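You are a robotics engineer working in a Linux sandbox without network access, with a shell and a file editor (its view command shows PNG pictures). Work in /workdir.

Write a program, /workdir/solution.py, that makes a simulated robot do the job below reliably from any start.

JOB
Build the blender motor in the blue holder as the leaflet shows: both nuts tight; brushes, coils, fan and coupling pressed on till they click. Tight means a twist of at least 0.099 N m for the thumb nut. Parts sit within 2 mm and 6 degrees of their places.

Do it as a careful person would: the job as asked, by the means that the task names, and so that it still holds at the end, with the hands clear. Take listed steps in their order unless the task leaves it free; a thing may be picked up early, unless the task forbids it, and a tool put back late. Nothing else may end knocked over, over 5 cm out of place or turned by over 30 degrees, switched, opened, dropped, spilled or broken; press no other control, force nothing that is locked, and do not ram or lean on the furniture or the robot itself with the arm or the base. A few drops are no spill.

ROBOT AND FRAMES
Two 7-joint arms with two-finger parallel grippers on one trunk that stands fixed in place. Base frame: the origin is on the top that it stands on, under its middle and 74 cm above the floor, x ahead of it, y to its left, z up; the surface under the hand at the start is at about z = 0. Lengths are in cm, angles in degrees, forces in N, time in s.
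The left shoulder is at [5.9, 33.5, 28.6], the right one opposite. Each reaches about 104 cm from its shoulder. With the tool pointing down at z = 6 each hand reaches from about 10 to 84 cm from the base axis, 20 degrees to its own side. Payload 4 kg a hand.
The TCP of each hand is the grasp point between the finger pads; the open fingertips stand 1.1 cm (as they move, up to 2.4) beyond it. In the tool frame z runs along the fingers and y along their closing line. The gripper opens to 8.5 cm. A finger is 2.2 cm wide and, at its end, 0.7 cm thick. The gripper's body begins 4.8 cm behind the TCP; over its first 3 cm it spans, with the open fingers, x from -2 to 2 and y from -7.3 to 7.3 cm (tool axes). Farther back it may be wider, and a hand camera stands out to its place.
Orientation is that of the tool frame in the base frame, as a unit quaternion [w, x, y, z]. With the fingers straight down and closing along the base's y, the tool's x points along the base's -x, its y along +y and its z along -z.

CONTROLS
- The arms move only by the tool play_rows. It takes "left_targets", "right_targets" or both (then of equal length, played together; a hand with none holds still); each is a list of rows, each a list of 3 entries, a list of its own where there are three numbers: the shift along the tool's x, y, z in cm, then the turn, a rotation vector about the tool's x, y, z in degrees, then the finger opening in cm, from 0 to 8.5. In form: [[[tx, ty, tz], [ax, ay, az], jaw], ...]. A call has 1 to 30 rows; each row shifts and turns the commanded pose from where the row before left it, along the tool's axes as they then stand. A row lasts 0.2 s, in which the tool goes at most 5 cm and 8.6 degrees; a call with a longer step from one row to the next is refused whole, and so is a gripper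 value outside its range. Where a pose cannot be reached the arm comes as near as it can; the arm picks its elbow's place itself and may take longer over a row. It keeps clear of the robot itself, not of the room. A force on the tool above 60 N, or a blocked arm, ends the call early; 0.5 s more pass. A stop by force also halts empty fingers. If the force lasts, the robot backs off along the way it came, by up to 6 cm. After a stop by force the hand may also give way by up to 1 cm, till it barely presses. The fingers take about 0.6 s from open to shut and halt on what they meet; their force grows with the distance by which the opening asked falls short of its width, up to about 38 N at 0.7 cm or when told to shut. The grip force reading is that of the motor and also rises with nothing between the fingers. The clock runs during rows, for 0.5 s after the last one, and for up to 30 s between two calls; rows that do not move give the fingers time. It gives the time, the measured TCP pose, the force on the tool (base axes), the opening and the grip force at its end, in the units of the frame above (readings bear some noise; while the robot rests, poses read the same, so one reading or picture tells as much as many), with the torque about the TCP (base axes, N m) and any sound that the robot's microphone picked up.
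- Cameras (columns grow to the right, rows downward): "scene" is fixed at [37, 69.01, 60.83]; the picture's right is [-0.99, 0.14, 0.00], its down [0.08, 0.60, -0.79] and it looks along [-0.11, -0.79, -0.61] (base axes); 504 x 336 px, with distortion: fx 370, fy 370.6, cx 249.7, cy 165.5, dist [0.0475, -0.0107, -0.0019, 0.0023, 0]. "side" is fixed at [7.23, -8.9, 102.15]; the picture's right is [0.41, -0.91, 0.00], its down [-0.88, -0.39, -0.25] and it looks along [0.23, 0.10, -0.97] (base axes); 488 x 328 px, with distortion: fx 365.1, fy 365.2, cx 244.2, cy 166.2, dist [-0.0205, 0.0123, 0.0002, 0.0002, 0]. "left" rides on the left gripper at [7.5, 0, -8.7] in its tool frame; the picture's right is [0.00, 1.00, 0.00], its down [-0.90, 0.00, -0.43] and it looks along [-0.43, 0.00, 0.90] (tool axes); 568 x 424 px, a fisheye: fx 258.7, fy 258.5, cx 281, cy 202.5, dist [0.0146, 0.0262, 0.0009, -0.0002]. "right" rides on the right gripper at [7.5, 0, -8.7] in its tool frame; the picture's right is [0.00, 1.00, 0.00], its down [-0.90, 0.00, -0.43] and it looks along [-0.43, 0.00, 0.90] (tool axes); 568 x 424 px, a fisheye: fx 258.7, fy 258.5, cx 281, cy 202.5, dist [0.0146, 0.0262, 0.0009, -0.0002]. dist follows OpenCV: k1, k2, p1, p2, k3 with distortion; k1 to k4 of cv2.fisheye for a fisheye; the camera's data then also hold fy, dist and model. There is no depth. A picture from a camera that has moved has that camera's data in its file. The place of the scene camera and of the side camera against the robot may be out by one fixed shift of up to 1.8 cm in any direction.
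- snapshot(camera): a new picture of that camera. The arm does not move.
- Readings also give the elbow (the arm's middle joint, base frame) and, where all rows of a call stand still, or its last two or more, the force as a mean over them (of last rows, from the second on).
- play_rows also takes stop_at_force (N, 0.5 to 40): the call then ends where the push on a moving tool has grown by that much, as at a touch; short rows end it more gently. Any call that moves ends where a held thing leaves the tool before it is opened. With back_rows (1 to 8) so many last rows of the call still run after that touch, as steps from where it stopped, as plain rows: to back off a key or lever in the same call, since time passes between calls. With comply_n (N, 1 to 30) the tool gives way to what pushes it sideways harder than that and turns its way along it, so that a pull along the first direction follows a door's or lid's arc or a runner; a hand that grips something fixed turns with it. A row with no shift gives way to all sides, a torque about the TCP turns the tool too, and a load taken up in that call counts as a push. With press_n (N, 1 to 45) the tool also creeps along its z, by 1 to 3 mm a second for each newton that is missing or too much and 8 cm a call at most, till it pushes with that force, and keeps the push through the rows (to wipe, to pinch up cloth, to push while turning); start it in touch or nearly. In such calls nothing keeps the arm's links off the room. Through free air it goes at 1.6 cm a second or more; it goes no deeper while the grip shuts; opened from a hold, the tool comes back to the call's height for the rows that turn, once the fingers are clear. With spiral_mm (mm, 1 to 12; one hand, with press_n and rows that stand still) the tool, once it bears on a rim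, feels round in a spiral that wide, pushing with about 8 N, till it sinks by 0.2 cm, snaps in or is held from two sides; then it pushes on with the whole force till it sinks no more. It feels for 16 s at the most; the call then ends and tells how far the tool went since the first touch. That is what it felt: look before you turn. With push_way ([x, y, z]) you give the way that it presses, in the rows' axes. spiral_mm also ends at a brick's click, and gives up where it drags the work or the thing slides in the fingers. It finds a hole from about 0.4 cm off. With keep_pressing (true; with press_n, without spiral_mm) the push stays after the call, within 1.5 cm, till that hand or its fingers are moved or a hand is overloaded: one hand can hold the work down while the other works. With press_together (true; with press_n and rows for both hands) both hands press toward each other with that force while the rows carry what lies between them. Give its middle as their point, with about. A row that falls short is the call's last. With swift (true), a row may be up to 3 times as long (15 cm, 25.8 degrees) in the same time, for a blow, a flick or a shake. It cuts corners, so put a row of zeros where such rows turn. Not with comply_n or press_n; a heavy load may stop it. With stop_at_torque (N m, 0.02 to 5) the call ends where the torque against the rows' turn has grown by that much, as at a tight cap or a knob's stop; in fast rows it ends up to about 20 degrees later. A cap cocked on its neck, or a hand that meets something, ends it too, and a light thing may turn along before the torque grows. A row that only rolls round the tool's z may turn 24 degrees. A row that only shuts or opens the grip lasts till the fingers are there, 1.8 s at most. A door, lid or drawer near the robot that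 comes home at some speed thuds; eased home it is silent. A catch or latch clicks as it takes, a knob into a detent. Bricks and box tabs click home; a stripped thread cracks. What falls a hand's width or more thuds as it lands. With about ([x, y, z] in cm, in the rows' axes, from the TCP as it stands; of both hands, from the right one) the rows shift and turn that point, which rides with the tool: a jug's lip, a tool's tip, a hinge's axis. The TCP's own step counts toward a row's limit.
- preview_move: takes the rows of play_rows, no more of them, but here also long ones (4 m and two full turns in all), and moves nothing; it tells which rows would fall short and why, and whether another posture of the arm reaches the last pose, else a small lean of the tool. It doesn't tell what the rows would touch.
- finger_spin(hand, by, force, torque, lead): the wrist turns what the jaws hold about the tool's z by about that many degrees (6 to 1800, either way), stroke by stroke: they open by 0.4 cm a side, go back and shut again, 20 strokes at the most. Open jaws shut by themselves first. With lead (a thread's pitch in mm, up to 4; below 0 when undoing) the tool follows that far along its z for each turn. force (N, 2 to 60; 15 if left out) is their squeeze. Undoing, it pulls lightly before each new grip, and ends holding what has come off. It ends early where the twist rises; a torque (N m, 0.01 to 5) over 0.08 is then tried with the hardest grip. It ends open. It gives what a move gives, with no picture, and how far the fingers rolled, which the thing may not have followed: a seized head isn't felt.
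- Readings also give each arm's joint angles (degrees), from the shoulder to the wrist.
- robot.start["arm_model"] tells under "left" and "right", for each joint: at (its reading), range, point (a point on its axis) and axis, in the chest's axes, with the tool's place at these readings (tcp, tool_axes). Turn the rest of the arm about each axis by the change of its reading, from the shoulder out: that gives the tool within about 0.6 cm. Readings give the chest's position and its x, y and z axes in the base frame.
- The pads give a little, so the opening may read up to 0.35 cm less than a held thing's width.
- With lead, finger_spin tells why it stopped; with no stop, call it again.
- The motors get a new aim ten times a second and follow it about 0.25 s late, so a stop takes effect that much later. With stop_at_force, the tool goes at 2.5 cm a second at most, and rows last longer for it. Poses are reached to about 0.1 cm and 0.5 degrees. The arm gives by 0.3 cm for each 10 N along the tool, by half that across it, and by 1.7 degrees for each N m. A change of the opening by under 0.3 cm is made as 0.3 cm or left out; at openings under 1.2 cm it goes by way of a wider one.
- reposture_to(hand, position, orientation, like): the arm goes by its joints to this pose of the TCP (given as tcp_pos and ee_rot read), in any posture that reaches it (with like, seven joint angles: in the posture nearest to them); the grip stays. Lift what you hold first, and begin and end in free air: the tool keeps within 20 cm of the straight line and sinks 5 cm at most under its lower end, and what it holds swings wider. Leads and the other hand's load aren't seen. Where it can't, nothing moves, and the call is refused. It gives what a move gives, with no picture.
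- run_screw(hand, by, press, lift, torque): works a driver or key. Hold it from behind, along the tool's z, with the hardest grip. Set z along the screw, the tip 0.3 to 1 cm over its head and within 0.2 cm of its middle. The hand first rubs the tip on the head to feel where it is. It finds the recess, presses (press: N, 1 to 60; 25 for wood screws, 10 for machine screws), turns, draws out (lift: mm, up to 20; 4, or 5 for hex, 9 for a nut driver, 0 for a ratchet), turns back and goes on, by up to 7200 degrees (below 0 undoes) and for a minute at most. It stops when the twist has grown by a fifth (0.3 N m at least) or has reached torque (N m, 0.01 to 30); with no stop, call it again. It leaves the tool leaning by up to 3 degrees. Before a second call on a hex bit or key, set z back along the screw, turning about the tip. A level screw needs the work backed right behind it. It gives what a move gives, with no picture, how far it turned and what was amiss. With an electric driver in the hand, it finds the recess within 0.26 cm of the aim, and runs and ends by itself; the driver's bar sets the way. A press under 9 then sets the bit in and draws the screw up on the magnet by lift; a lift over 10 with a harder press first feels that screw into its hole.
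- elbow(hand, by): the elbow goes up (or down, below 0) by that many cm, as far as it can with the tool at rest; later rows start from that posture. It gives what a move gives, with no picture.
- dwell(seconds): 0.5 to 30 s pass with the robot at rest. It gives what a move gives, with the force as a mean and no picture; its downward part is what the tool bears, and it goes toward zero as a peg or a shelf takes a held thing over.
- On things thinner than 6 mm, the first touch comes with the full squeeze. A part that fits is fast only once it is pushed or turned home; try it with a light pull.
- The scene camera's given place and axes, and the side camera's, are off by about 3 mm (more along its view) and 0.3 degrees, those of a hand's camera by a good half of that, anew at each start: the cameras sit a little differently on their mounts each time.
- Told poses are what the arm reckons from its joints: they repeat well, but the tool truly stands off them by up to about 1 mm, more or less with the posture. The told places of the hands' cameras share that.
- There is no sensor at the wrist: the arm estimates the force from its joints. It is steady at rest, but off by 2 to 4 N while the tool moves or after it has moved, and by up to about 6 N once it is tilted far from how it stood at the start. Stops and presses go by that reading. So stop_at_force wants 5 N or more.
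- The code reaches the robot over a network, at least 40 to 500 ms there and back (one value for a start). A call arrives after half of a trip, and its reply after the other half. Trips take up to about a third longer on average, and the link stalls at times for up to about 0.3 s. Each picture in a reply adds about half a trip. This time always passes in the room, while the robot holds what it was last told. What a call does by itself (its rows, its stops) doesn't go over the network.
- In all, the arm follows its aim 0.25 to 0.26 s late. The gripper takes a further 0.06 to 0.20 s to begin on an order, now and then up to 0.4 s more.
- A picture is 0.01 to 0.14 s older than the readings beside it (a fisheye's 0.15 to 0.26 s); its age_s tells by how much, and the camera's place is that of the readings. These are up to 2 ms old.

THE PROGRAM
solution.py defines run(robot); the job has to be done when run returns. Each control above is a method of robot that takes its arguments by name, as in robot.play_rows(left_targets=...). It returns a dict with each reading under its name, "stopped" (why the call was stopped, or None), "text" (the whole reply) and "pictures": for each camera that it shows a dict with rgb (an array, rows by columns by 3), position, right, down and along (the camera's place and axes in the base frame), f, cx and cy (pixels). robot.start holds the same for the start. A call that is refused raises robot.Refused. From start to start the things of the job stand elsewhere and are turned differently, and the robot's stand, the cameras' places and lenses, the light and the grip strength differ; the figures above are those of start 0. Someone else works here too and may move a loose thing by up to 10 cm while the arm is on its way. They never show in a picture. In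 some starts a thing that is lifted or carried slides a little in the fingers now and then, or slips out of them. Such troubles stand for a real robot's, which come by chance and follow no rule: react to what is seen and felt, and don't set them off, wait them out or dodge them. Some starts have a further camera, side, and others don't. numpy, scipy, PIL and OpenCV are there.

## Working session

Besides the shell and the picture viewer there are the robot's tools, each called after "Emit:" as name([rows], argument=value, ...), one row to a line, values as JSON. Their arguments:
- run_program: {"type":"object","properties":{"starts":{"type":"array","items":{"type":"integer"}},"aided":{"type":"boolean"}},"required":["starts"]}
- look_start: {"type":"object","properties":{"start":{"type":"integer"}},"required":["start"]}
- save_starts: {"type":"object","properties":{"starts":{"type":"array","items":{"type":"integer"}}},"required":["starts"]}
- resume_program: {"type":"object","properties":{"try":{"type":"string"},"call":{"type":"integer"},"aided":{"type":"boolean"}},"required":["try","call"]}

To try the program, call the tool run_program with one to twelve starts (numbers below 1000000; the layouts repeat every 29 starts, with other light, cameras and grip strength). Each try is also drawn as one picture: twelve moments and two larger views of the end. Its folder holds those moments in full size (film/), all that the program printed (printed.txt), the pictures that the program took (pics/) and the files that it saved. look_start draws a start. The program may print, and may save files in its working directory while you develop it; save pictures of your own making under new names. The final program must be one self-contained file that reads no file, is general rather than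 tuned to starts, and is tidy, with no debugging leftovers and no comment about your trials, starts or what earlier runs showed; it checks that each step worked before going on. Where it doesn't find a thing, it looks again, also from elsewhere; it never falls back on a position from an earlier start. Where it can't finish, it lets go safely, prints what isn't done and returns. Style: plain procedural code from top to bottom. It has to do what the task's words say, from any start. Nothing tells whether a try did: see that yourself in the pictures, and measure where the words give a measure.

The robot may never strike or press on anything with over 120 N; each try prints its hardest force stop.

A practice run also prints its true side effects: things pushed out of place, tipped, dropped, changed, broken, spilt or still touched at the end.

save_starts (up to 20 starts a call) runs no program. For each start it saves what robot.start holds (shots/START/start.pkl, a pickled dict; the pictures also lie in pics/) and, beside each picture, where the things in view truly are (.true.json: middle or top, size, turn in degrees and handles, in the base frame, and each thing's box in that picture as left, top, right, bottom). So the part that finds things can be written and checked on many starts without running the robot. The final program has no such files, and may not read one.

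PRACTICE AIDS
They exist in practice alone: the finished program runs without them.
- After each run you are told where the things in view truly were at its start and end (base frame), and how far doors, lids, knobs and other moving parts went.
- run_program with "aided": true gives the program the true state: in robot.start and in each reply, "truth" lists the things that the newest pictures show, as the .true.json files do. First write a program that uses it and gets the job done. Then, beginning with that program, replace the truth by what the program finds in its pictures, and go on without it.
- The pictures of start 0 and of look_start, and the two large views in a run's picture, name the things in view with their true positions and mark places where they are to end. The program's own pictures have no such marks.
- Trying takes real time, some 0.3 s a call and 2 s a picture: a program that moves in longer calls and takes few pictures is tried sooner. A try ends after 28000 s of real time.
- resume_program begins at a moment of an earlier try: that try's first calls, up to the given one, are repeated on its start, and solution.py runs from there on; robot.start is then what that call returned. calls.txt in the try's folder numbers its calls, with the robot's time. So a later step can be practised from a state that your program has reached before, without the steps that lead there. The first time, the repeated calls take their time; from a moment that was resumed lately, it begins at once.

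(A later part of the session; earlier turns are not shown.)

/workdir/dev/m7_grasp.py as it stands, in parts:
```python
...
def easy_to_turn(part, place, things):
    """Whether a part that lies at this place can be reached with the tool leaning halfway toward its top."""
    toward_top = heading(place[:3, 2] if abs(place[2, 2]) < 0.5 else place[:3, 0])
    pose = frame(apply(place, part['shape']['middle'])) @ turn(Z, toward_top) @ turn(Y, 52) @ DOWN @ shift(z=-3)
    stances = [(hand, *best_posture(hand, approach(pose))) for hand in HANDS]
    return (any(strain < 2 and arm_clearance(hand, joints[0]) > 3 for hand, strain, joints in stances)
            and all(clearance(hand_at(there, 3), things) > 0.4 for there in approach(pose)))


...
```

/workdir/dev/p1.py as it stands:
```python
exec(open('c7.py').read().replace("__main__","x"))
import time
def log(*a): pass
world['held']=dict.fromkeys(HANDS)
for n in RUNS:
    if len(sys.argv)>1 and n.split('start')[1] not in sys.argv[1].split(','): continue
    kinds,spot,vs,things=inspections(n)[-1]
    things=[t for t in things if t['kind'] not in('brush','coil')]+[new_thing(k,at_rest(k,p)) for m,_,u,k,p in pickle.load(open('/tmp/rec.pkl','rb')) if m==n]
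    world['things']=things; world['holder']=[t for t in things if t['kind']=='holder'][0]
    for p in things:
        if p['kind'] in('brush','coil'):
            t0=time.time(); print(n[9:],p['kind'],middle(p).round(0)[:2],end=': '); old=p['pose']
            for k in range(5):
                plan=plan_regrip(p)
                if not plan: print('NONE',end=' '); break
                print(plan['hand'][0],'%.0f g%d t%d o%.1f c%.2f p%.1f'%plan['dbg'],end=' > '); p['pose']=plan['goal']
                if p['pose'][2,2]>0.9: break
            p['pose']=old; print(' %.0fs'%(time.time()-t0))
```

```bash
cd /workdir/dev; cat m6_find.py d_log.py e5.py
```

```text
# ---------------------------------------------------------------- finding things by their colours

# For each material the mean and the spread of: log brightness, red over green, blue over green.
COLOURS = np.array([
    [0, 0, 0, 9, 9, 9], [-1.6, 0, 0.03, 0.42, 0.1, 0.08], [-0.8, 0.18, -0.38, 0.45, 0.17, 0.13], [-0.95, 0.5, -0.3, 0.4, 0.2, 0.13],
    [-0.65, 0.5, 0.02, 0.4, 0.25, 0.05], [-0.8, 0.62, -0.18, 0.33, 0.22, 0.12], [-0.95, 0.38, -0.13, 0.25, 0.12, 0.05],
    [-1.0, 0.02, -0.04, 0.35, 0.08, 0.07], [-0.45, -0.01, 0.01, 0.35, 0.06, 0.04], [-0.15, 0, 0, 0.24, 0.035, 0.035],
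    [-0.2, 0.02, -0.06, 0.27, 0.035, 0.035], [-0.65, -0.19, 0.25, 0.2, 0.05, 0.06], [-0.5, -0.47, 0.25, 0.24, 0.08, 0.06],
    [-0.72, -0.28, -0.17, 0.27, 0.07, 0.05]], np.float32)
MAT_COLOUR = np.float32([0.39, 0.55, 0.455])
BENCH = np.array([[-6, -62], [106, 62]])      # the part of the bench that is searched


def mat_colour(view):
    """The colour of the green mat in a view, which tells its exposure and its colour cast."""
    pixels = np.stack(np.meshgrid(np.arange(20, 548, 6), np.arange(4, 270, 6)), -1).reshape(-1, 2)
    eye, ways, colours = view['pose'][:3, 3], rays(view, pixels), sample(view['image'], pixels)
    spots = eye + ways * eye[2] / np.maximum(-ways[:, 2:], 1e-3)
    green = (colours[:, 1] > 1.15 * colours[:, 0]) & (colours[:, 1] > 1.03 * colours[:, 2]) & (colours[:, 1] > 0.15)
    middle_of_bench = (np.abs(spots[:, :2] - [50, 0]) < [50, 30]).all(1)
    usable = green & middle_of_bench if (green & middle_of_bench).sum() > 40 else green
    return np.median(colours[usable], 0) if usable.any() else MAT_COLOUR


def suitability(view):
    """How well each pixel suits each material, from 0 to 1 for the likeliest."""
    if 'suitability' not in view:
        red, green, blue = np.moveaxis(view['image'] * (MAT_COLOUR / mat_colour(view)), 2, 0)
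        grey = (red + green + blue) / 3
        traits = np.stack([np.log(grey + 0.03), (red - green) / (grey + 0.1), (blue - green) / (grey + 0.1)], -1)
        odds = np.stack([(1 + (((traits - row[:3]) / row[3:]) ** 2).sum(-1) / 6) ** -2.25 / row[3:].prod() ** 0.5 for row in COLOURS])
        view['suitability'] = odds / odds.max(0)
    return view['suitability']


def cover(view, things, materials=range(14)):
    """The pixels that the things' prisms of these materials cover, with a small margin."""
    mask = np.zeros(view['image'].shape[:2], np.uint8)
    for thing in things:
        for prism, rim in zip(thing['shape']['solids'], thing['shape']['rims']):
            pixels = project(view, apply(thing['pose'], rim))
            pixels = pixels[np.linalg.norm(pixels - view['centre'], axis=1) < 1.35 * view['focal'][0]]
            if prism[8] in materials and len(pixels):
                cv2.fillConvexPoly(mask, cv2.convexHull(np.rint(pixels).astype(np.int32)), 1)
    return cv2.dilate(mask, np.ones((3, 3), np.uint8)) > 0


def unblocked(view, things=()):
    """1 for the pixels that show neither the hand, nor these things, nor the picture's dark corners."""
    rows, columns = np.indices(view['image'].shape[:2])
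    mask = (np.hypot(columns - view['centre'][0], rows - view['centre'][1]) < 1.05 * view['focal'][0]) & ~cover(view, view['hand'] + list(things))
    mask[[0, 1, -2, -1]] = False
    return mask.astype(np.float32)


def bench_grid(cell, height):
    xs, ys = (np.arange(low, high, cell, dtype=np.float32) for low, high in BENCH.T)
    return np.stack(np.meshgrid(xs, ys, [height], indexing='ij'), -1)[:, :, 0]


def mean_over_views(views, maps, points):
    """The mean of the maps' values at points. A map holds a weight in its last channel; nearer views count more."""
    total = 0
    for view, values in zip(views, maps):
        seen = sample(values, project(view, points))
        weight = np.maximum(seen[..., -1:], 0) * np.minimum(45 ** 2 / ((points - view['pose'][:3, 3]) ** 2).sum(-1, keepdims=True), 1.5)
        total = total + np.concatenate([seen[..., :-1] * weight, weight], -1)
    return total[..., :-1] / (total[..., -1:] + 0.3)


def pattern(kind, lean):
    """What a fixture with its contents shows from above: groups of points, each with a height, a material and a weight."""
    random, groups = np.random.default_rng(0), []
    pieces = [(kind, lean, 1.0)] + [(name, shift(*place), 0.4 / len(CONTENTS[kind]) ** 0.5) for name, *place in CONTENTS[kind]]
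    for name, pose, weight in pieces:
        tops = SHAPES[name]['faces'][SHAPES[name]['faces'][:, 5] > 0.5]
        tops = tops[random.permutation(len(tops))[:int(120 * weight)]]
        groups += [(point, material, weight / len(tops)) for point, material in zip(apply(pose, tops[:, :3]), tops[:, 6].astype(int))]
    half = SHAPES[kind]['half'] + 1.0
    border = apply(lean, outline(box(half[0], half[1], 0, 0, MAT)[0], half[0] / 8)[0])
    return groups + [(point, MAT, 1 / len(border)) for point in border]


def find_fixture(kind, views):
    """The place on the bench where a fixture matches the views best, and how well its edges fit there."""
    cell, margin, lean = 0.6, 50, LEANING if kind == 'leaflet' else np.eye(4)
    points, layers = pattern(kind, lean), {}
    keys = [(round(point[2]) if point[2] < 3 else 3 * round(point[2] / 3), material) for point, material, _ in points]
    for material in {material for _, material in keys}:
        maps = [np.dstack([suitability(view)[material], view['unblocked']]) for view in views]
        for key in {key for key in keys if key[1] == material}:
            layers[key] = np.pad(mean_over_views(views, maps, bench_grid(cell, key[0]))[..., 0].astype(np.float32), margin)
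    grid, best = bench_grid(cell, 0), (-1, None)
    for yaw in range(0, 360, 4):
        score, steps = 0, np.rint(apply(turn(Z, yaw), [point for point, _, _ in points]) / cell).astype(int) + margin
        for (i, j, _), key, (_, _, weight) in zip(steps, keys, points):
            score += weight * layers[key][i:i + grid.shape[0], j:j + grid.shape[1]]
        if score.max() > best[0]:
            best = score.max(), frame(grid.reshape(-1, 3)[score.argmax()]) @ turn(Z, yaw)
    pose, quality = fit(SHAPES[kind], best[1] @ lean, views, [0.4, 0.4, 0.05, 0, 0, 2], world['things'])
    log('fixture', kind, best[0], best[1][:2, 3], heading(best[1][:3, 0]), '->', (pose @ inverse(lean))[:3, 3], heading(pose[:3, 0]), 'q', quality)  #dbg
    return pose, quality


def evidence(view, things):
    """For each material, by how much it explains each pixel better than the mat and the things do: from -1 to 1."""
    covers = np.array([cover(view, things, [material]) for material in range(len(COLOURS))])
    covers[MAT] = ~minimum_filter(covers.any(0), 9)
    return (suitability(view) - (suitability(view) * covers).max(0)) * view['unblocked']


def likely_spots(kinds, views):
    """The spots where the views show something of these kinds' colours that no known thing explains, the clearest first."""
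    cell, things = 0.3, standing()
    materials = np.unique(np.concatenate([SHAPES[kind]['solids'][:, 8] for kind in kinds])).astype(int)
    maps = [np.dstack([evidence(view, things)[materials].max(0), view['unblocked']]) for view in views]
    grids = np.array([bench_grid(cell, height) for height in (0.6, 1.2, 1.9)])
    size = max(0.3, 0.3 * SHAPES[kinds[0]]['reach']) / cell
    layers = [mean_over_views(views, maps, grid)[..., 0] for grid in grids]
    scores = np.array([cv2.GaussianBlur(layer, (0, 0), size) - cv2.GaussianBlur(layer, (0, 0), 4 * size) for layer in layers])
    peaks = (scores == maximum_filter(scores, (5, 7, 7))) & (scores > 0.3)
    spots, scores = grids[peaks], scores[peaks]
    free = np.all([gap(thing['shape'], apply(inverse(thing['pose']), spots)) > 0.3 for thing in things if thing['kind'] in BULKY], 0)
    return [spots[index] for index in np.argsort(-scores) if free[index]]


@lru_cache(None)
def facets(kind):
    """Some points on a part's faces, their materials, directions all round, and how much each point shows toward each of these."""
    shape, random = SHAPES[kind], np.random.default_rng(0)
    rows = shape['faces'][random.permutation(len(shape['faces']))[:240]]
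    height, yaw = np.linspace(-0.99, 0.99, 100), 2.4 * np.arange(100)
    ways = np.column_stack([np.sqrt(1 - height ** 2) * np.cos(yaw), np.sqrt(1 - height ** 2) * np.sin(yaw), height])
    shown = np.array([np.maximum(rows[:, 3:6] @ way, 0) * ~hidden(rows[:, :3], 50 * way, [new_thing(kind, np.eye(4))]) for way in ways])
    return rows[:, :3].astype(np.float32), rows[:, 6].astype(int), ways, shown / shown.sum(1).mean()


def colour_match(kind, poses, views, maps):
    """How well the views' evidence speaks for a part at each of the poses: from about -1 to 1."""
    (points, materials, ways, shown), total = facets(kind), 0
    spread = points @ poses[:, :3, :3].transpose(0, 2, 1) + poses[:, None, :3, 3]
    for view, values in zip(views, maps):
        toward_eye = ((view['pose'][:3, 3] - spread.mean(1))[:, None] @ poses[:, :3, :3])[:, 0]
        pixels = np.clip(np.rint(project(view, spread)), 0, np.array(values.shape[:0:-1]) - 1).astype(int)
        total += (values[materials, pixels[..., 1], pixels[..., 0]] * shown[(toward_eye @ ways.T).argmax(1)]).sum(1)
    return total / len(views)


def floor_height(spot):
    """The height of the bench, or of a tray's floor, under a spot."""
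    floors = [thing for thing in world['things'] if 'tray' in thing['kind']]
    return 0.4 * any(gap(tray['shape'], apply(inverse(tray['pose']), spot) * [1, 1, 0] + 0.2 * Z) < 0 for tray in floors)


def best_match(kind, attitude, spot, views, maps, resting):
    """The pose near a spot at which a part's colours match best: resting in this attitude, or free and only about in it."""
    shape, random, floor = SHAPES[kind], np.random.default_rng(0), floor_height(spot)
    centres = spot + 0.3 * shape['reach'] * random.normal(size=(900, 3))
    turns = Rotation.from_rotvec(random.uniform(-np.pi, np.pi, (900, 1)) * Z)
    for spread in (1, 0.7, 0.5, 0.35, 0.25, 0.15):
        poses = np.tile(np.eye(4), (len(centres), 1, 1))
        poses[:, :3, :3] = turns.as_matrix() @ attitude[:3, :3]
        poses[:, :3, 3] = centres - poses[:, :3, :3] @ shape['middle']
        if resting:
            poses[:, 2, 3] = floor - lowest(new_thing(kind, attitude))
        scores = colour_match(kind, poses, views, maps) + 0.25 * turns.apply(Z)[:, 2]
        parents = np.repeat(np.argsort(-scores)[:15], 20)
        noise = spread * random.normal(size=(300, 6)) * (np.arange(300) % 20 > 0)[:, None] * [1, 1, 1, not resting, not resting, 1]
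        centres, turns = centres[parents] + 0.15 * shape['reach'] * noise[:, :3], Rotation.from_rotvec(0.3 * noise[:, 3:]) * turns[parents]
    return poses[scores.argmax()]


def at_rest(kind, pose):
    """The pose made level if it nearly is. A round part that does not stand is rolled till its y axis is level."""
    centre = frame(apply(pose, SHAPES[kind]['middle']))
    if kind in EITHER_WAY_UP and pose[2, 2] < 0:
        pose = centre @ turn(pose[:3, 0], 180) @ inverse(centre) @ pose
    up = pose[2, :3]
    if kind not in TWO_FOLD and abs(up[2]) < 0.97:
        pose = pose @ turn(Z, heading(up))
    nearest = pose[:3, np.abs(pose[2, :3]).argmax()] * np.sign(pose[2, np.abs(pose[2, :3]).argmax()])
    return centre @ turn(unit(np.cross(nearest, Z)), angle(nearest, Z)) @ inverse(centre) @ pose if nearest[2] > 0.98 else pose


def recognise(kinds, spot, views):
    """The part of one of these kinds that close views show at a spot, or None."""
    things, best, part = standing(), 0.5, None
    maps = [evidence(view, things) for view in views]
    for view, values in zip(views, maps):
        eye, pixels = view['pose'][:3, 3], np.argwhere(view['unblocked'].T)
        pixels = pixels[np.linalg.norm(pixels - project(view, spot), axis=1) < 45]
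        ways = rays(view, pixels)
        behind = hidden(eye + ways * (eye[2] - spot[2]) / np.maximum(-ways[:, 2:], 0.1), eye, things)
        values[:, pixels[behind, 1], pixels[behind, 0]] = 0
    for kind, attitude, resting in product(kinds, ATTITUDES, (True, False)):
        shape, pose = SHAPES[kind], best_match(kind, attitude, spot, views, maps, resting)
        pose, _ = fit(shape, pose, views, [0.15, 0.15, 0.05, 0, 0, 6] if resting else [0.1] * 3 + [4] * 3, things, 6)
        pose, quality = fit(shape, at_rest(kind, pose), views, [0.05] * 3 + [0, 0, 2], things, 3)
        match = colour_match(kind, pose[None], views, maps)[0]
        score = 0.5 * min(match, 0.6) + quality - 0.5 * abs(clearance(new_thing(kind, pose), things)) - 0.05 * (not resting)
        log('   ?', kind, resting, np.round(pose[2, :3], 2), apply(pose, SHAPES[kind]['middle']), 'match', match, 'q', quality, score)  #dbg
        if score > best:
            best, part = score, new_thing(kind, pose)
            part['dbg'] = match, quality, score  #dbg
    return part


import pickle, time, builtins
np.set_printoptions(precision=2, suppress=True, linewidth=200)
LOG = open('log.txt', 'w')
VIEWS = []
def log(*a): builtins.print(*[round(float(x), 3) if isinstance(x, (float, np.floating)) else x for x in a], file=LOG, flush=True)
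CALLS = [0]
def log_act(control, arguments, reply):
    CALLS[0] += 1
    hand = arguments.get('hand') or ('left' if 'left_targets' in arguments else 'right')
    extra = {k: (np.round(v, 2).tolist() if isinstance(v, (list, float)) else v) for k, v in arguments.items() if not k.endswith('_targets') and k not in ('hand', 'position', 'orientation', 'like')}
    rows = arguments.get(hand + '_targets', [])
    notes = [l for l in reply['text'].split('\n') if l and 'joints allow' not in l and not any(l.startswith(k) for k in ('clock', 'left_', 'right_', 'chest'))]
    log('   .', CALLS[0], 't%.0f' % reply['clock'], control[:4], hand[0], len(rows), extra or '', np.array(reply[hand + '_tcp_pos']), 'F', np.round(reply[hand + '_ft_force'], 0), 'w', reply[hand + '_gripper_width'], reply[hand + '_finger_force'],
        np.round(reply[hand + '_joint angles']).astype(int) if control == 'reposture_to' else '', reply['stopped'] or '', ' | '.join(notes))
def log_view(hand, view):
    CALLS[0] += 1
    view['id'] = len(VIEWS)
    VIEWS.append(view['id'])
    v = {k: view[k] for k in ('pose', 'focal', 'centre', 'dist', 'tool', 'id')}
    v['rgb'] = (view['image'] * 255).round().astype(np.uint8); v['opening'] = opening(hand); v['side'] = hand
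    v['things'] = [(t['kind'], t['pose']) for t in world['things']]
    with open('views.pkl', 'ab') as f: pickle.dump(v, f)
    log('   . view', view['id'], hand)
def things_from_truth(T):
    names = {'wound stator': 'stator', 'wound rotor': 'rotor', 'brush plate': 'plate', 'bridge bracket': 'bridge', 'shaft bearing': 'bearing', 'long spacer': 'long spacer', 'short spacer': 'short spacer', 'thumb nut': 'nut', 'carbon brush': 'brush', 'choke coil': 'coil'}
    out = []
    for t in T:
        k = names[t['name']]
        pose = frame(t['centre']) @ turn(Z, t['yaw']) @ turn(Y, t['tilt']) @ frame(-SHAPES[k]['middle'])
        if t['tilt'] == 0: pose[2, 3] = t['foot_top_z'][0]
        out.append(new_thing(k, pose))
    return out


def restore(robot, fn):
    world.update(pickle.load(open(fn, 'rb')), robot=robot, reading=robot.start)
    for t in world['things']: t['shape'] = SHAPES.get(t['kind'], t['shape'])
    CALLS[0] = int(fn.split('world')[-1][:-4])


def log_inspect(kinds, spot, views):
    with open('inspect.pkl', 'ab') as f: pickle.dump((kinds, spot, [v['id'] for v in views], [(t['kind'], t['pose']) for t in standing()]), f)
def begin(robot):
    world.update(robot=robot, reading=robot.start, held=dict.fromkeys(HANDS), jaw=dict.fromkeys(HANDS, 8.5), mount={}, things=[new_thing('trunk', frame())])
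    for h in HANDS: world['mount'][h] = inverse(tool(h)) @ camera_pose(robot.start['pictures'][h])
    world['aim'] = {h: tool(h) for h in HANDS}
    for h in HANDS:
        glide(h, raised(h, tool(h), 42), 4)
    V = survey(STATIONS, 36)
    for h in HANDS: calibrate(h, V[h])
    pickle.dump(([], world['mount']), open('truth.pkl', 'wb'))
    V = V['left'] + V['right']
    find_fixtures(V)
    for spot in likely_spots(['brush', 'coil'], V)[:5]:
        inspect(['brush', 'coil'], spot)
def save(): pickle.dump({k: v for k, v in world.items() if k != 'robot'}, open('world%d.pkl' % CALLS[0], 'wb'))
def run(robot):
    begin(robot); save()
```

```bash
cd /workdir/dev; cat e1.py e2.py; cat an.py | head -90; cat c7.py
```

```text
UPRIGHT = [(0, 0)] + [(s * t, t / 6) for t in (12, 22, 32) for s in (1, -1)]
def two_views(hand, pose, side=4.0):
    views = []
    for p in (pose @ shift(y=side), pose):
        glide(hand, p); views.append(look(hand))
    return views
def refit(thing, views, slack, reach=8):
    old = thing['pose']
    thing['pose'], q = fit(thing['shape'], old, views, slack, [t for t in world['things'] if t is not thing], reach)
    log('fit', thing['kind'], [v['id'] for v in views], thing['pose'][:3, 3], 'moved', (thing['pose'] - old)[:3, 3], rotation_between(old, thing['pose']), 'q', q)
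    with open('fits.pkl', 'ab') as f: pickle.dump((thing['kind'], [v['id'] for v in views], thing['pose'], q), f)
    return q
def take(part, plan):
    hand = plan['hand']; part['pose'] = plan['start']
    spin = 3 if part['kind'] in TWO_FOLD + ('fan', 'coupling') else 0
    travel(hand, approach(part['pose'] @ plan['hold']))
    set_jaw(hand, plan['width'] + PLAY)
    views = two_views(hand, approach(part['pose'] @ plan['hold'])[0] @ shift(z=1.5))
    refit(part, views, [0.15, 0.15, 0.08, 0, 0, spin])
    glide(hand, part['pose'] @ plan['hold'], stop_at_force=8)
    views.append(look(hand))
    refit(part, views, [0.05, 0.05, 0.08, 0, 0, spin / 3], 4)
    set_jaw(hand, 0)
    part['in hand'] = inverse(tool(hand)) @ part['pose']; world['held'][hand] = part
    log('in hand', part['in hand'][:3, 3], 'planned', inverse(plan['hold'])[:3, 3])
    glide(hand, shift(z=4) @ world['aim'][hand], 1.5)
    in_hand(hand, look(hand))
def in_hand(hand, view):
    part = world['held'][hand]; old = part['in hand']
    pose, q = fit(part['shape'], view['tool'] @ old, [view], [0.06, 0.06, 0.02, 0.3, 0.5, 0.5 if part['kind'] in TWO_FOLD else 0], standing(), 5, view['tool'][:3, :3])
    part['in hand'] = inverse(view['tool']) @ pose; part['pose'] = pose
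    log('in hand', view['id'], part['in hand'][:3, 3], 'moved', (part['in hand'] - old)[:3, 3], rotation_between(old, part['in hand']), 'q', q)
    with open('fits.pkl', 'ab') as f: pickle.dump((part['kind'], [view['id']], pose, q), f)
def put(part, plan, local, mouth, drop, error=(0, 0)):
    hand = plan['hand']; holder = world['holder']
    local = inverse(holder['pose']) @ shift(z=-drop) @ plan['goal']
    at = lambda h: shift(error[0], error[1], h) @ holder['pose'] @ local @ inverse(part['in hand'])
    top = max(mouth + 1.0, 11.0 - local[2, 3] if part['kind'] == 'bearing' else 0)
    travel(hand, [at(top + 1), at(drop)])
    views = two_views(hand, at(top))
    in_hand(hand, views[-1])
    refit(holder, views, [0.15, 0.15, 0.1, 0.1, 0.1, 0.5])
    glide(hand, at(mouth + 0.4))
    for attempt in range(4):
        done = glide(hand, at(drop), 0.5, stop_at_force=5)
        left = (part['pose'] - holder['pose'] @ local)[:3, 3]
        log('left', left)
        if done or left[2] < drop + 0.15: break
        play(hand, still(5), press_n=8, spiral_mm=3)
        world['aim'][hand] = frame(tool(hand)[:3, 3], world['aim'][hand][:3, :3])
        log('after spiral', (part['pose'] - holder['pose'] @ local)[:3, 3])
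    look(hand)
    set_jaw(hand, plan['width'] + 0.7); world['held'][hand] = None
    part['pose'] = holder['pose'] @ local
    look(hand)
    glide(hand, at(top))
    refit(part, [look(hand)], [0.1, 0.1, 0.1, 0.5, 0.5, 0.5])
    log_truth(part)
def log_truth(part):
    T = world['reading'].get('truth', [])
    if T:
        t = min(T, key=lambda t: np.linalg.norm(t['centre'] - middle(part)) + 3 * (part['kind'].split()[-1] not in t['name']))
        log('truth', t)
def step(kind, local, mouth, drop, error=(0, 0)):
    part = [t for t in world['things'] if t['kind'] == kind and not t.get('done')][0]
    goals = [shift(z=drop) @ world['holder']['pose'] @ local @ twin for twin in twins(kind)]
    t = time.time(); plan = plan_move(part, goals, GRIPS[kind][:1], UPRIGHT); log('planning took', time.time() - t)
    take(part, plan); put(part, plan, local, mouth, drop, error); part['done'] = True
    pickle.dump({k: v for k, v in world.items() if k != 'robot'}, open('world%d.pkl' % CALLS[0], 'wb'))
def begin(robot):
    world.update(robot=robot, reading=robot.start, held=dict.fromkeys(HANDS), jaw=dict.fromkeys(HANDS, 8.5), mount={})
    for h in HANDS: world['mount'][h] = inverse(tool(h)) @ camera_pose(robot.start['pictures'][h])
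    world['aim'] = {h: tool(h) for h in HANDS}
    T = things_from_truth(robot.start['truth'])
    world['holder'] = new_thing('holder', shift(50, -5))
    BT, WT = shift(70.3, -9.45) @ turn(Z, -16), shift(23.95, -3.98) @ turn(Z, -0.55)
    world['things'] = T + [new_thing('trunk', frame()), world['holder'], new_thing('stand', shift(49.68, 7.89) @ turn(Z, -1.8)), new_thing('blue tray', BT), new_thing('white tray', WT),
        new_thing('fan', WT @ shift(5, 4.75, 0.4)), new_thing('coupling', BT @ shift(6.45, 6.15, 0.4)), new_thing('leaflet', shift(50, 31, 14) @ turn(X, 60))]
    for h in HANDS:
        v = [look(h)]
        glide(h, raised(h, tool(h), 42))
        calibrate(h, v + [look(h)])
    for h in HANDS:
        travel(h, [parking(h)])
def run(robot):
    begin(robot)
    step('bearing', shift(z=1.1), 0.6, 0.45)
    step('long spacer', shift(STUD, 0, 1.1), 8.65, 0.6)
    step('long spacer', shift(-STUD, 0, 1.1), 8.65, 0.6)
    step('stator', shift(z=2.3), 6.65, 0)
    step('short spacer', shift(STUD, 0, 5.7), 4.05, 0)
    step('short spacer', shift(-STUD, 0, 5.7), 4.05, 0)
    step('rotor', shift(z=0.8), 9.2, 0)
    step('plate', shift(z=6.7), 6.1, 0)
def save(): pickle.dump({k: v for k, v in world.items() if k != 'robot'}, open('world%d.pkl' % CALLS[0], 'wb'))
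def press_test(part, plan, local, mouth):
    hand = plan['hand']; holder = world['holder']
    local = inverse(holder['pose']) @ plan['goal']
    at = lambda h: shift(z=h) @ holder['pose'] @ local @ inverse(part['in hand'])
    travel(hand, [at(mouth + 2), at(0)])
    views = two_views(hand, at(mouth + 1), 3)
    in_hand(hand, views[-1])
    refit(holder, views, [0.1, 0.1, 0.1, 0.1, 0.1, 0.3])
    glide(hand, at(mouth + 0.4)); look(hand); save()
    glide(hand, at(-0.3), 0.15, stop_at_force=5)
    log('left', (part['pose'] - holder['pose'] @ local)[:3, 3]); look(hand); log_truth(part)
    for f in (8, 12, 16, 20, 25, 30):
        r = play(hand, still(6), press_n=f, push_way=(-Z @ tool(hand)[:3, :3]).tolist())
        log('left', (part['pose'] - holder['pose'] @ local)[:3, 3])
        if 'click' in r['text']: log(r['text']); break
    look(hand); log_truth(part)
    world['aim'][hand] = frame(tool(hand)[:3, 3], world['aim'][hand][:3, :3])
    set_jaw(hand, plan['width'] + 0.7); world['held'][hand] = None
    look(hand)
    glide(hand, shift(z=4) @ world['aim'][hand])
    refit(part, [look(hand)], [0.1, 0.1, 0.2, 0.5, 0.5, 0.5]); log_truth(part); part['done'] = True; save()
def pstep(kind, local, mouth):
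    part = [t for t in world['things'] if t['kind'] == kind and not t.get('done')][0]
    goals = [world['holder']['pose'] @ local @ twin for twin in twins(kind)]
    plan = plan_move(part, goals, GRIPS[kind][:1], UPRIGHT)
    take(part, plan); press_test(part, plan, local, mouth)
import os,sys
_d='/workdir/dev/'
exec(''.join(open(f).read() for f in sorted(__import__('glob').glob(_d+'m[0-9]*_*.py')))+open(_d+'dbg.py').read())
def log(*a): pass
def stream(fn):
    out=[]
    with open(fn,'rb') as f:
        while True:
            try: out.append(pickle.load(f))
            except EOFError: return out
def rundir(n): return sorted(glob.glob(f'/workdir/runs/{n}*'))[-1]
def views(n):
    V=stream(rundir(n)+'/views.pkl')
    class Lazy(dict):
        def __missing__(s,k):
            if k=='image': return s['rgb'].astype(np.float32)/255
            if k=='hand': return [hand_at(s['tool'],s['opening'])]
            raise KeyError(k)
    return [Lazy(v) for v in V]
def full(v): return {**v,'image':v['image'],'hand':v['hand']}
def fits(n): return stream(rundir(n)+'/fits.pkl')
def survey(n):
    V=[full(v) for v in views(n)]; T,M=pickle.load(open(rundir(n)+'/truth.pkl','rb'))
    for v in V: v['pose']=v['tool']@M[v['side']]
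    return V
NAMES={'wound stator':'stator','wound rotor':'rotor','brush plate':'plate','bridge bracket':'bridge','shaft bearing':'bearing','long spacer':'long spacer','short spacer':'short spacer','thumb nut':'nut','carbon brush':'brush','choke coil':'coil'}
def truth(start):
    out=[]
    for f in sorted(glob.glob(f'/workdir/shots/{start%29}/pics/*.true.json')):
        d=json.load(open(f)); d=d if isinstance(d,list) else d['things']
        for t in d:
            if t['name'] in NAMES and not any(t['name']==u['name'] and t['centre']==u['centre'] for u in out): out.append(t)
    return out
def true_things(start):
    T=truth(start); tp=lambda t: shift(t['centre'][0],t['centre'][1],t['foot_top_z'][0])@turn(Z,t['yaw'])
    out=[new_thing(NAMES[t['name']],tp(t)) for t in T if NAMES[t['name']] not in('brush','coil')]
    g=lambda k:[t['pose'] for t in out if t['kind']==k]
    WT=g('stator')[0]@shift(5,4.75,-0.4); L=g('long spacer'); BT=max(L,key=lambda p:p[:3,3]@L[0][:3,1])@shift(z=-0.4)
    return out+[new_thing('white tray',WT),new_thing('blue tray',BT),new_thing('stand',g('rotor')[0]@shift(z=-0.7)),new_thing('fan',WT@shift(5,4.75,0.4)),new_thing('coupling',BT@shift(6.45,6.15,0.4))]
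MN='HOLE DARK BRASS COPPER RED ORANGE BROWN IRON STEEL WHITE CREAM BLUE SKY MAT'.split()

def inspections(n):
    V=views(n); out=[]
    for kinds,spot,ids,things in stream(rundir(n)+'/inspect.pkl'):
        vs=[full(V[i]) for i in ids]; T=[new_thing(k,p) for k,p in things]
        for v in vs: v['unblocked']=unblocked(v,[t for t in T if t['kind']=='leaflet'])
        out.append((kinds,spot,vs,T))
    return out
exec(open('an.py').read()); import time
RUNS=[os.path.basename(d) for d in sorted(glob.glob('/workdir/runs/02[34]_*'))]
def cases():
    for n in RUNS:
        s=int(n.split('start')[1]); T=truth(s)
        for kinds,spot,vs,things in inspections(n):
            u=min(T,key=lambda u:np.linalg.norm(u['centre']-spot))
            yield n,spot,vs,things,(u if np.linalg.norm(u['centre']-spot)<1.2 and u['name'][-4:] in('rush','coil') else None)
if __name__=='__main__':
    out=[]; world['held']=dict.fromkeys(HANDS)
    for n,spot,vs,things,u in cases():
        if u is None: continue
        world['things']=things; p=recognise([NAMES[u['name']]],spot,vs)
        out.append((n,spot,u,p['kind'],p['pose']))
        print(n[9:],p['kind'],middle(p)-u['centre'],p['pose'][2,:3],u['tilt'])
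    pickle.dump(out,open('/tmp/rec.pkl','wb'))
```

```bash
cd /workdir/dev; sed -i 's/@ turn(Y, 52) @ DOWN @ shift(z=-3)/@ turn(Y, 52) @ DOWN @ shift(z=-3.8)/' m7_grasp.py; time python3 p1.py
```

```text
0 brush [ 35. -23.]: l 13 g1 t-38 o0.5 c0.56 p0.9 >  1s
0 brush [ 9. 23.]: r 11 g1 t-68 o0.5 c0.52 p0.9 > r 13 g1 t-38 o0.5 c0.56 p0.9 >  1s
0 coil [10.  1.]: r 1 g0 t90 o0.2 c0.94 p0.9 > r 12 g0 t60 o-0.2 c0.53 p0.9 >  1s
0 coil [16. 13.]: r 0 g0 t90 o0.0 c1.00 p0.9 > r 12 g0 t60 o-0.2 c0.53 p0.9 >  1s
5 brush [70.  1.]: l 4 g2 t-90 o-0.5 c0.89 p0.9 > l 13 g1 t-38 o0.5 c0.56 p0.9 >  1s
5 brush [67.  9.]: l 3 g0 t-180 o0.2 c0.61 p0.9 > l 2 g0 t-180 o0.0 c0.75 p0.9 > l 2 g0 t-180 o0.0 c0.75 p0.9 > l 2 g0 t-180 o0.0 c0.75 p0.9 > l 2 g0 t-180 o0.0 c0.75 p0.9 >  3s
5 coil [ 22. -17.]: r 12 g0 t52 o-0.2 c0.50 p0.9 >  0s
5 coil [20. -1.]: l 2 g1 t90 o-0.2 c0.99 p0.9 > r 12 g0 t60 o-0.2 c0.53 p0.9 >  1s
59 brush [40. -4.]: r 13 g1 t60 o0.0 c0.43 p0.9 >  0s
59 brush [ 46. -15.]: r 2 g2 t-90 o0.0 c0.99 p0.9 > r 13 g1 t-38 o0.5 c0.56 p0.9 >  1s
59 coil [61.  2.]: l 12 g0 t60 o-0.2 c0.53 p0.9 >  0s
59 coil [75. -8.]: r 2 g1 t90 o0.5 c0.99 p0.9 > r 12 g0 t60 o-0.2 c0.53 p0.9 >  1s
60 brush [ 40. -12.]: r 15 g1 t60 o-0.2 c0.29 p0.9 >  0s
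60 brush [ 52. -14.]: l 3 g2 t-90 o0.0 c0.89 p0.9 > l 13 g1 t-38 o0.5 c0.56 p0.9 >  1s
60 coil [61. 14.]: l 12 g0 t60 o-0.2 c0.53 p0.9 >  0s
60 coil [33.  5.]: l 8 g1 t90 o0.8 c0.26 p0.4 > r 12 g0 t60 o-0.2 c0.53 p0.9 >  7s
61 brush [54. -6.]: r 2 g2 t-90 o0.0 c0.99 p0.9 > r 13 g1 t-38 o0.5 c0.56 p0.9 >  1s
61 brush [ 49. -23.]: r 12 g1 t-30 o0.5 c0.69 p0.9 >  0s
61 coil [37.  9.]: l 11 g0 t60 o-0.2 c0.67 p0.9 >  0s
61 coil [91. -8.]: r 4 g1 t78 o-0.8 c0.92 p0.9 > r 12 g0 t60 o-0.2 c0.53 p0.9 >  1s
62 brush [14.  9.]: r 14 g1 t52 o-0.2 c0.44 p0.9 >  0s
62 coil [46.  2.]: l 1 g1 t90 o0.0 c0.99 p0.9 > r 12 g0 t60 o-0.2 c0.53 p0.9 >  1s
62 brush [20.  7.]: r 4 g1 t-90 o0.5 c0.75 p0.9 > l 13 g1 t-38 o0.5 c0.56 p0.9 >  1s
62 coil [ 33. -21.]: l 1 g1 t90 o0.0 c0.99 p0.9 > r 12 g0 t60 o-0.2 c0.53 p0.9 >  1s
64 brush [43. 19.]: r 11 g1 t-30 o0.5 c0.82 p0.9 >  1s
64 brush [44. 24.]: l 12 g1 t52 o-0.2 c0.59 p0.9 >  0s
64 coil [ 67. -11.]: r 1 g0 t90 o0.0 c1.00 p0.9 > r 12 g0 t60 o-0.2 c0.53 p0.9 >  1s
64 coil [78. 14.]: l 12 g0 t60 o-0.2 c0.53 p0.9 >  0s
65 brush [40. -8.]: r 2 g2 t-90 o0.0 c0.99 p0.9 > r 13 g1 t-38 o0.5 c0.56 p0.9 >  1s
65 brush [45. -6.]: r 13 g1 t-38 o0.5 c0.56 p0.9 >  0s
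65 coil [57.  9.]: l 0 g0 t90 o0.0 c1.00 p0.9 > r 12 g0 t60 o-0.2 c0.53 p0.9 >  1s
65 coil [4. 7.]: r 10 g0 t120 o0.8 c0.60 p0.9 > l 12 g0 t60 o-0.2 c0.53 p0.9 >  1s
66 brush [41. 15.]: l 2 g2 t-90 o0.0 c0.99 p0.9 > r 13 g1 t-38 o0.5 c0.56 p0.9 >  1s
66 brush [22. 10.]: l 14 g1 t45 o-0.5 c0.42 p0.9 >  0s
66 coil [17. -7.]: r 9 g0 t78 o0.8 c0.26 p0.9 > r 12 g0 t60 o-0.2 c0.53 p0.9 >  2s
66 coil [74. 15.]: l 0 g0 t90 o0.0 c1.00 p0.9 > r 12 g0 t60 o-0.2 c0.53 p0.9 >  1s
67 brush [38. 13.]: r 15 g1 t60 o0.0 c0.29 p0.9 >  0s
67 coil [71.  7.]: l 3 g1 t90 o-0.8 c0.90 p0.9 > l 12 g0 t60 o-0.2 c0.53 p0.9 >  1s
67 brush [ 77. -14.]: r 7 g1 t-102 o-0.8 c0.62 p0.4 > l 13 g1 t-38 o0.5 c0.56 p0.9 >  1s
67 coil [ 71. -13.]: r 0 g0 t90 o0.0 c1.00 p0.9 > l 12 g0 t60 o-0.2 c0.53 p0.9 >  1s
68 brush [45. 10.]: r 13 g1 t-38 o0.5 c0.56 p0.9 >  0s
68 coil [45.  3.]: r 0 g0 t90 o0.0 c1.00 p0.9 > r 12 g0 t60 o-0.2 c0.53 p0.9 >  1s
68 brush [30. 41.]: r 15 g1 t60 o0.0 c0.29 p0.9 >  0s
68 coil [ 42. -27.]: r 1 g0 t90 o-0.2 c0.94 p0.9 > r 12 g0 t60 o-0.2 c0.53 p0.9 >  1s
69 brush [70.  7.]: l 15 g1 t60 o0.0 c0.29 p0.9 >  0s
69 coil [52.  1.]: r 11 g0 t-30 o0.5 c0.72 p0.9 >  1s
69 brush [28. 25.]: r 14 g1 t-45 o0.5 c0.42 p0.9 >  0s
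69 coil [26.  5.]: r 9 g0 t22 o-0.8 c0.59 p0.9 >  0s
70 brush [39. 24.]: r 12 g1 t52 o-0.2 c0.59 p0.9 >  0s
70 coil [ 31. -30.]: l 1 g0 t90 o0.0 c0.92 p0.9 > r 12 g0 t60 o-0.2 c0.53 p0.9 >  1s
70 brush [13. 26.]: r 8 g1 t168 o-0.8 c0.52 p0.4 > l 2 g0 t-180 o0.0 c0.75 p0.9 > l 2 g0 t-180 o0.0 c0.75 p0.9 > l 2 g0 t-180 o0.0 c0.75 p0.9 > l 2 g0 t-180 o0.0 c0.75 p0.9 >  4s
70 coil [ 22. -33.]: l 3 g1 t90 o0.5 c0.86 p0.9 > l 12 g0 t60 o-0.2 c0.53 p0.9 >  1s
71 brush [63. 21.]: l 2 g2 t-90 o0.0 c0.99 p0.9 > l 13 g1 t-38 o0.5 c0.56 p0.9 >  1s
71 brush [49. 13.]: r 11 g1 t60 o0.5 c0.81 p0.9 >  0s
71 coil [ 28. -10.]: l 12 g0 t60 o-0.2 c0.53 p0.9 >  0s
71 coil [ 20. -12.]: r 11 g0 t60 o-0.2 c0.67 p0.9 >  0s
real	0m46.921s
user	0m46.952s
sys	0m0.156s
```

```bash
cd /workdir/dev; cat e3.py e4.py lg.sh dbg.py; cat t5.py | head -30
```

```text
def run(robot):
    restore(robot, '/workdir/runs/014_start11/world268.pkl')
    pstep('fan', shift(z=10.65), 2.15)
    pstep('coupling', shift(z=11.65), 1.15)
def run(robot):
    world.update(robot=robot, reading=robot.start, held=dict.fromkeys(HANDS), jaw=dict.fromkeys(HANDS, 8.5), mount={}, things=[new_thing('trunk', frame())])
    for h in HANDS: world['mount'][h] = inverse(tool(h)) @ camera_pose(robot.start['pictures'][h])
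    world['aim'] = {h: tool(h) for h in HANDS}
    for h in HANDS:
        glide(h, raised(h, tool(h), 42), 4)
    truth = list(robot.start['truth'])
    for h in HANDS:
        V = []
        for x, y, tilt in ((20, 22, 0), (36, 14, 0), (54, 22, 0), (70, 14, 25)):
            travel(h, [shift(x, y * SIDE[h], 36) @ turn(Y, -tilt) @ turn(Z, 180) @ DOWN])
            V.append(look(h)); truth += world['reading'].get('truth', [])
        calibrate(h, V)
    pickle.dump((truth, world['mount']), open('truth.pkl', 'wb'))
#!/bin/bash
d=$(ls -d /workdir/runs/${1}* | tail -1); grep -v '\. view' $d/log.txt | awk '!/^   \./ || /stopped|press|click|sound|spin|torque/' | sed 's/the commanded pose.*got//; s/the commanded pose is now the measured one//; s/stopped in row//; s/(\(left\|right\) hand)//; s/the force on the tool changed by as much as was asked/TOUCH/' | grep -v 'planning took' | cut -c1-${2:-230}
import pickle, numpy as np, cv2, sys, json, glob
np.set_printoptions(precision=3, suppress=True, linewidth=170)
def mkview(pic, fix=None):
    return {'image': pic['rgb'].astype(np.float32)/255, 'pose': camera_pose(pic) if fix is None else camera_pose(pic) @ fix, 'focal': np.array([pic['f'], pic['fy']]), 'centre': np.array([pic['cx'], pic['cy']]), 'dist': pic['dist'], 'hand': []}
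def overlay(view, things, P=None, size=None, n=400, others=(), gamma=0.8, text=''):
    if P is None: P = middle(things[0])
    if size is None: size = 2.5 * things[0]['shape']['reach']
    c = view['pose'][:3, 3]; d = unit(P - c)
    r = unit(np.cross(view['pose'][:3, 1], d)); dn = np.cross(d, r)
    if dn[2] > 0.05: r, dn = -r, -dn
    g = (np.arange(n) - (n - 1) / 2) / n * size
    im = sample(view['image'], project(view, P + g[None, :, None] * r + g[:, None, None] * dn))
    im = (np.clip(im, 0, 1)[:, :, ::-1] ** gamma * 255).astype(np.uint8).copy()
    D = np.linalg.norm(P - c)
    for t in things:
        e = visible_edges(t['shape'], t['pose'], view, list(others) + [u for u in things if u is not t])
        q = apply(t['pose'], e[:, :3]) - c; q = q * (D / (q @ d))[:, None]
        for a, b in zip(q @ r, q @ dn):
            cv2.circle(im, (int(round((a / size * n + (n - 1) / 2) * 16)), int(round((b / size * n + (n - 1) / 2) * 16))), 14, (255, 0, 255), -1, cv2.LINE_AA, 4)
    cv2.putText(im, text, (3, 14), 0, 0.45, (0, 255, 255), 1, cv2.LINE_AA)
    return im
def sheet(ims, cols, fn='/tmp/v.png'):
    ims = list(ims)
    while len(ims) % cols: ims.append(ims[0] * 0)
    cv2.imwrite(fn, np.vstack([np.hstack(ims[i:i + cols]) for i in range(0, len(ims), cols)]))
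exec(open('an.py').read())
n=sys.argv[1]; ids=eval(sys.argv[2]); P=np.array(eval(sys.argv[3]),float); size=float(sys.argv[4]); kinds=sys.argv[5].split(',') if len(sys.argv)>5 else []
V=views(n); print(len(V))
sheet([overlay(full(V[i]),[new_thing(k,p) for k,p in V[i]['things'] if k in kinds and np.linalg.norm(p[:3,3]-P)<size],P,size,400,text=str(i)) for i in ids],4)
```

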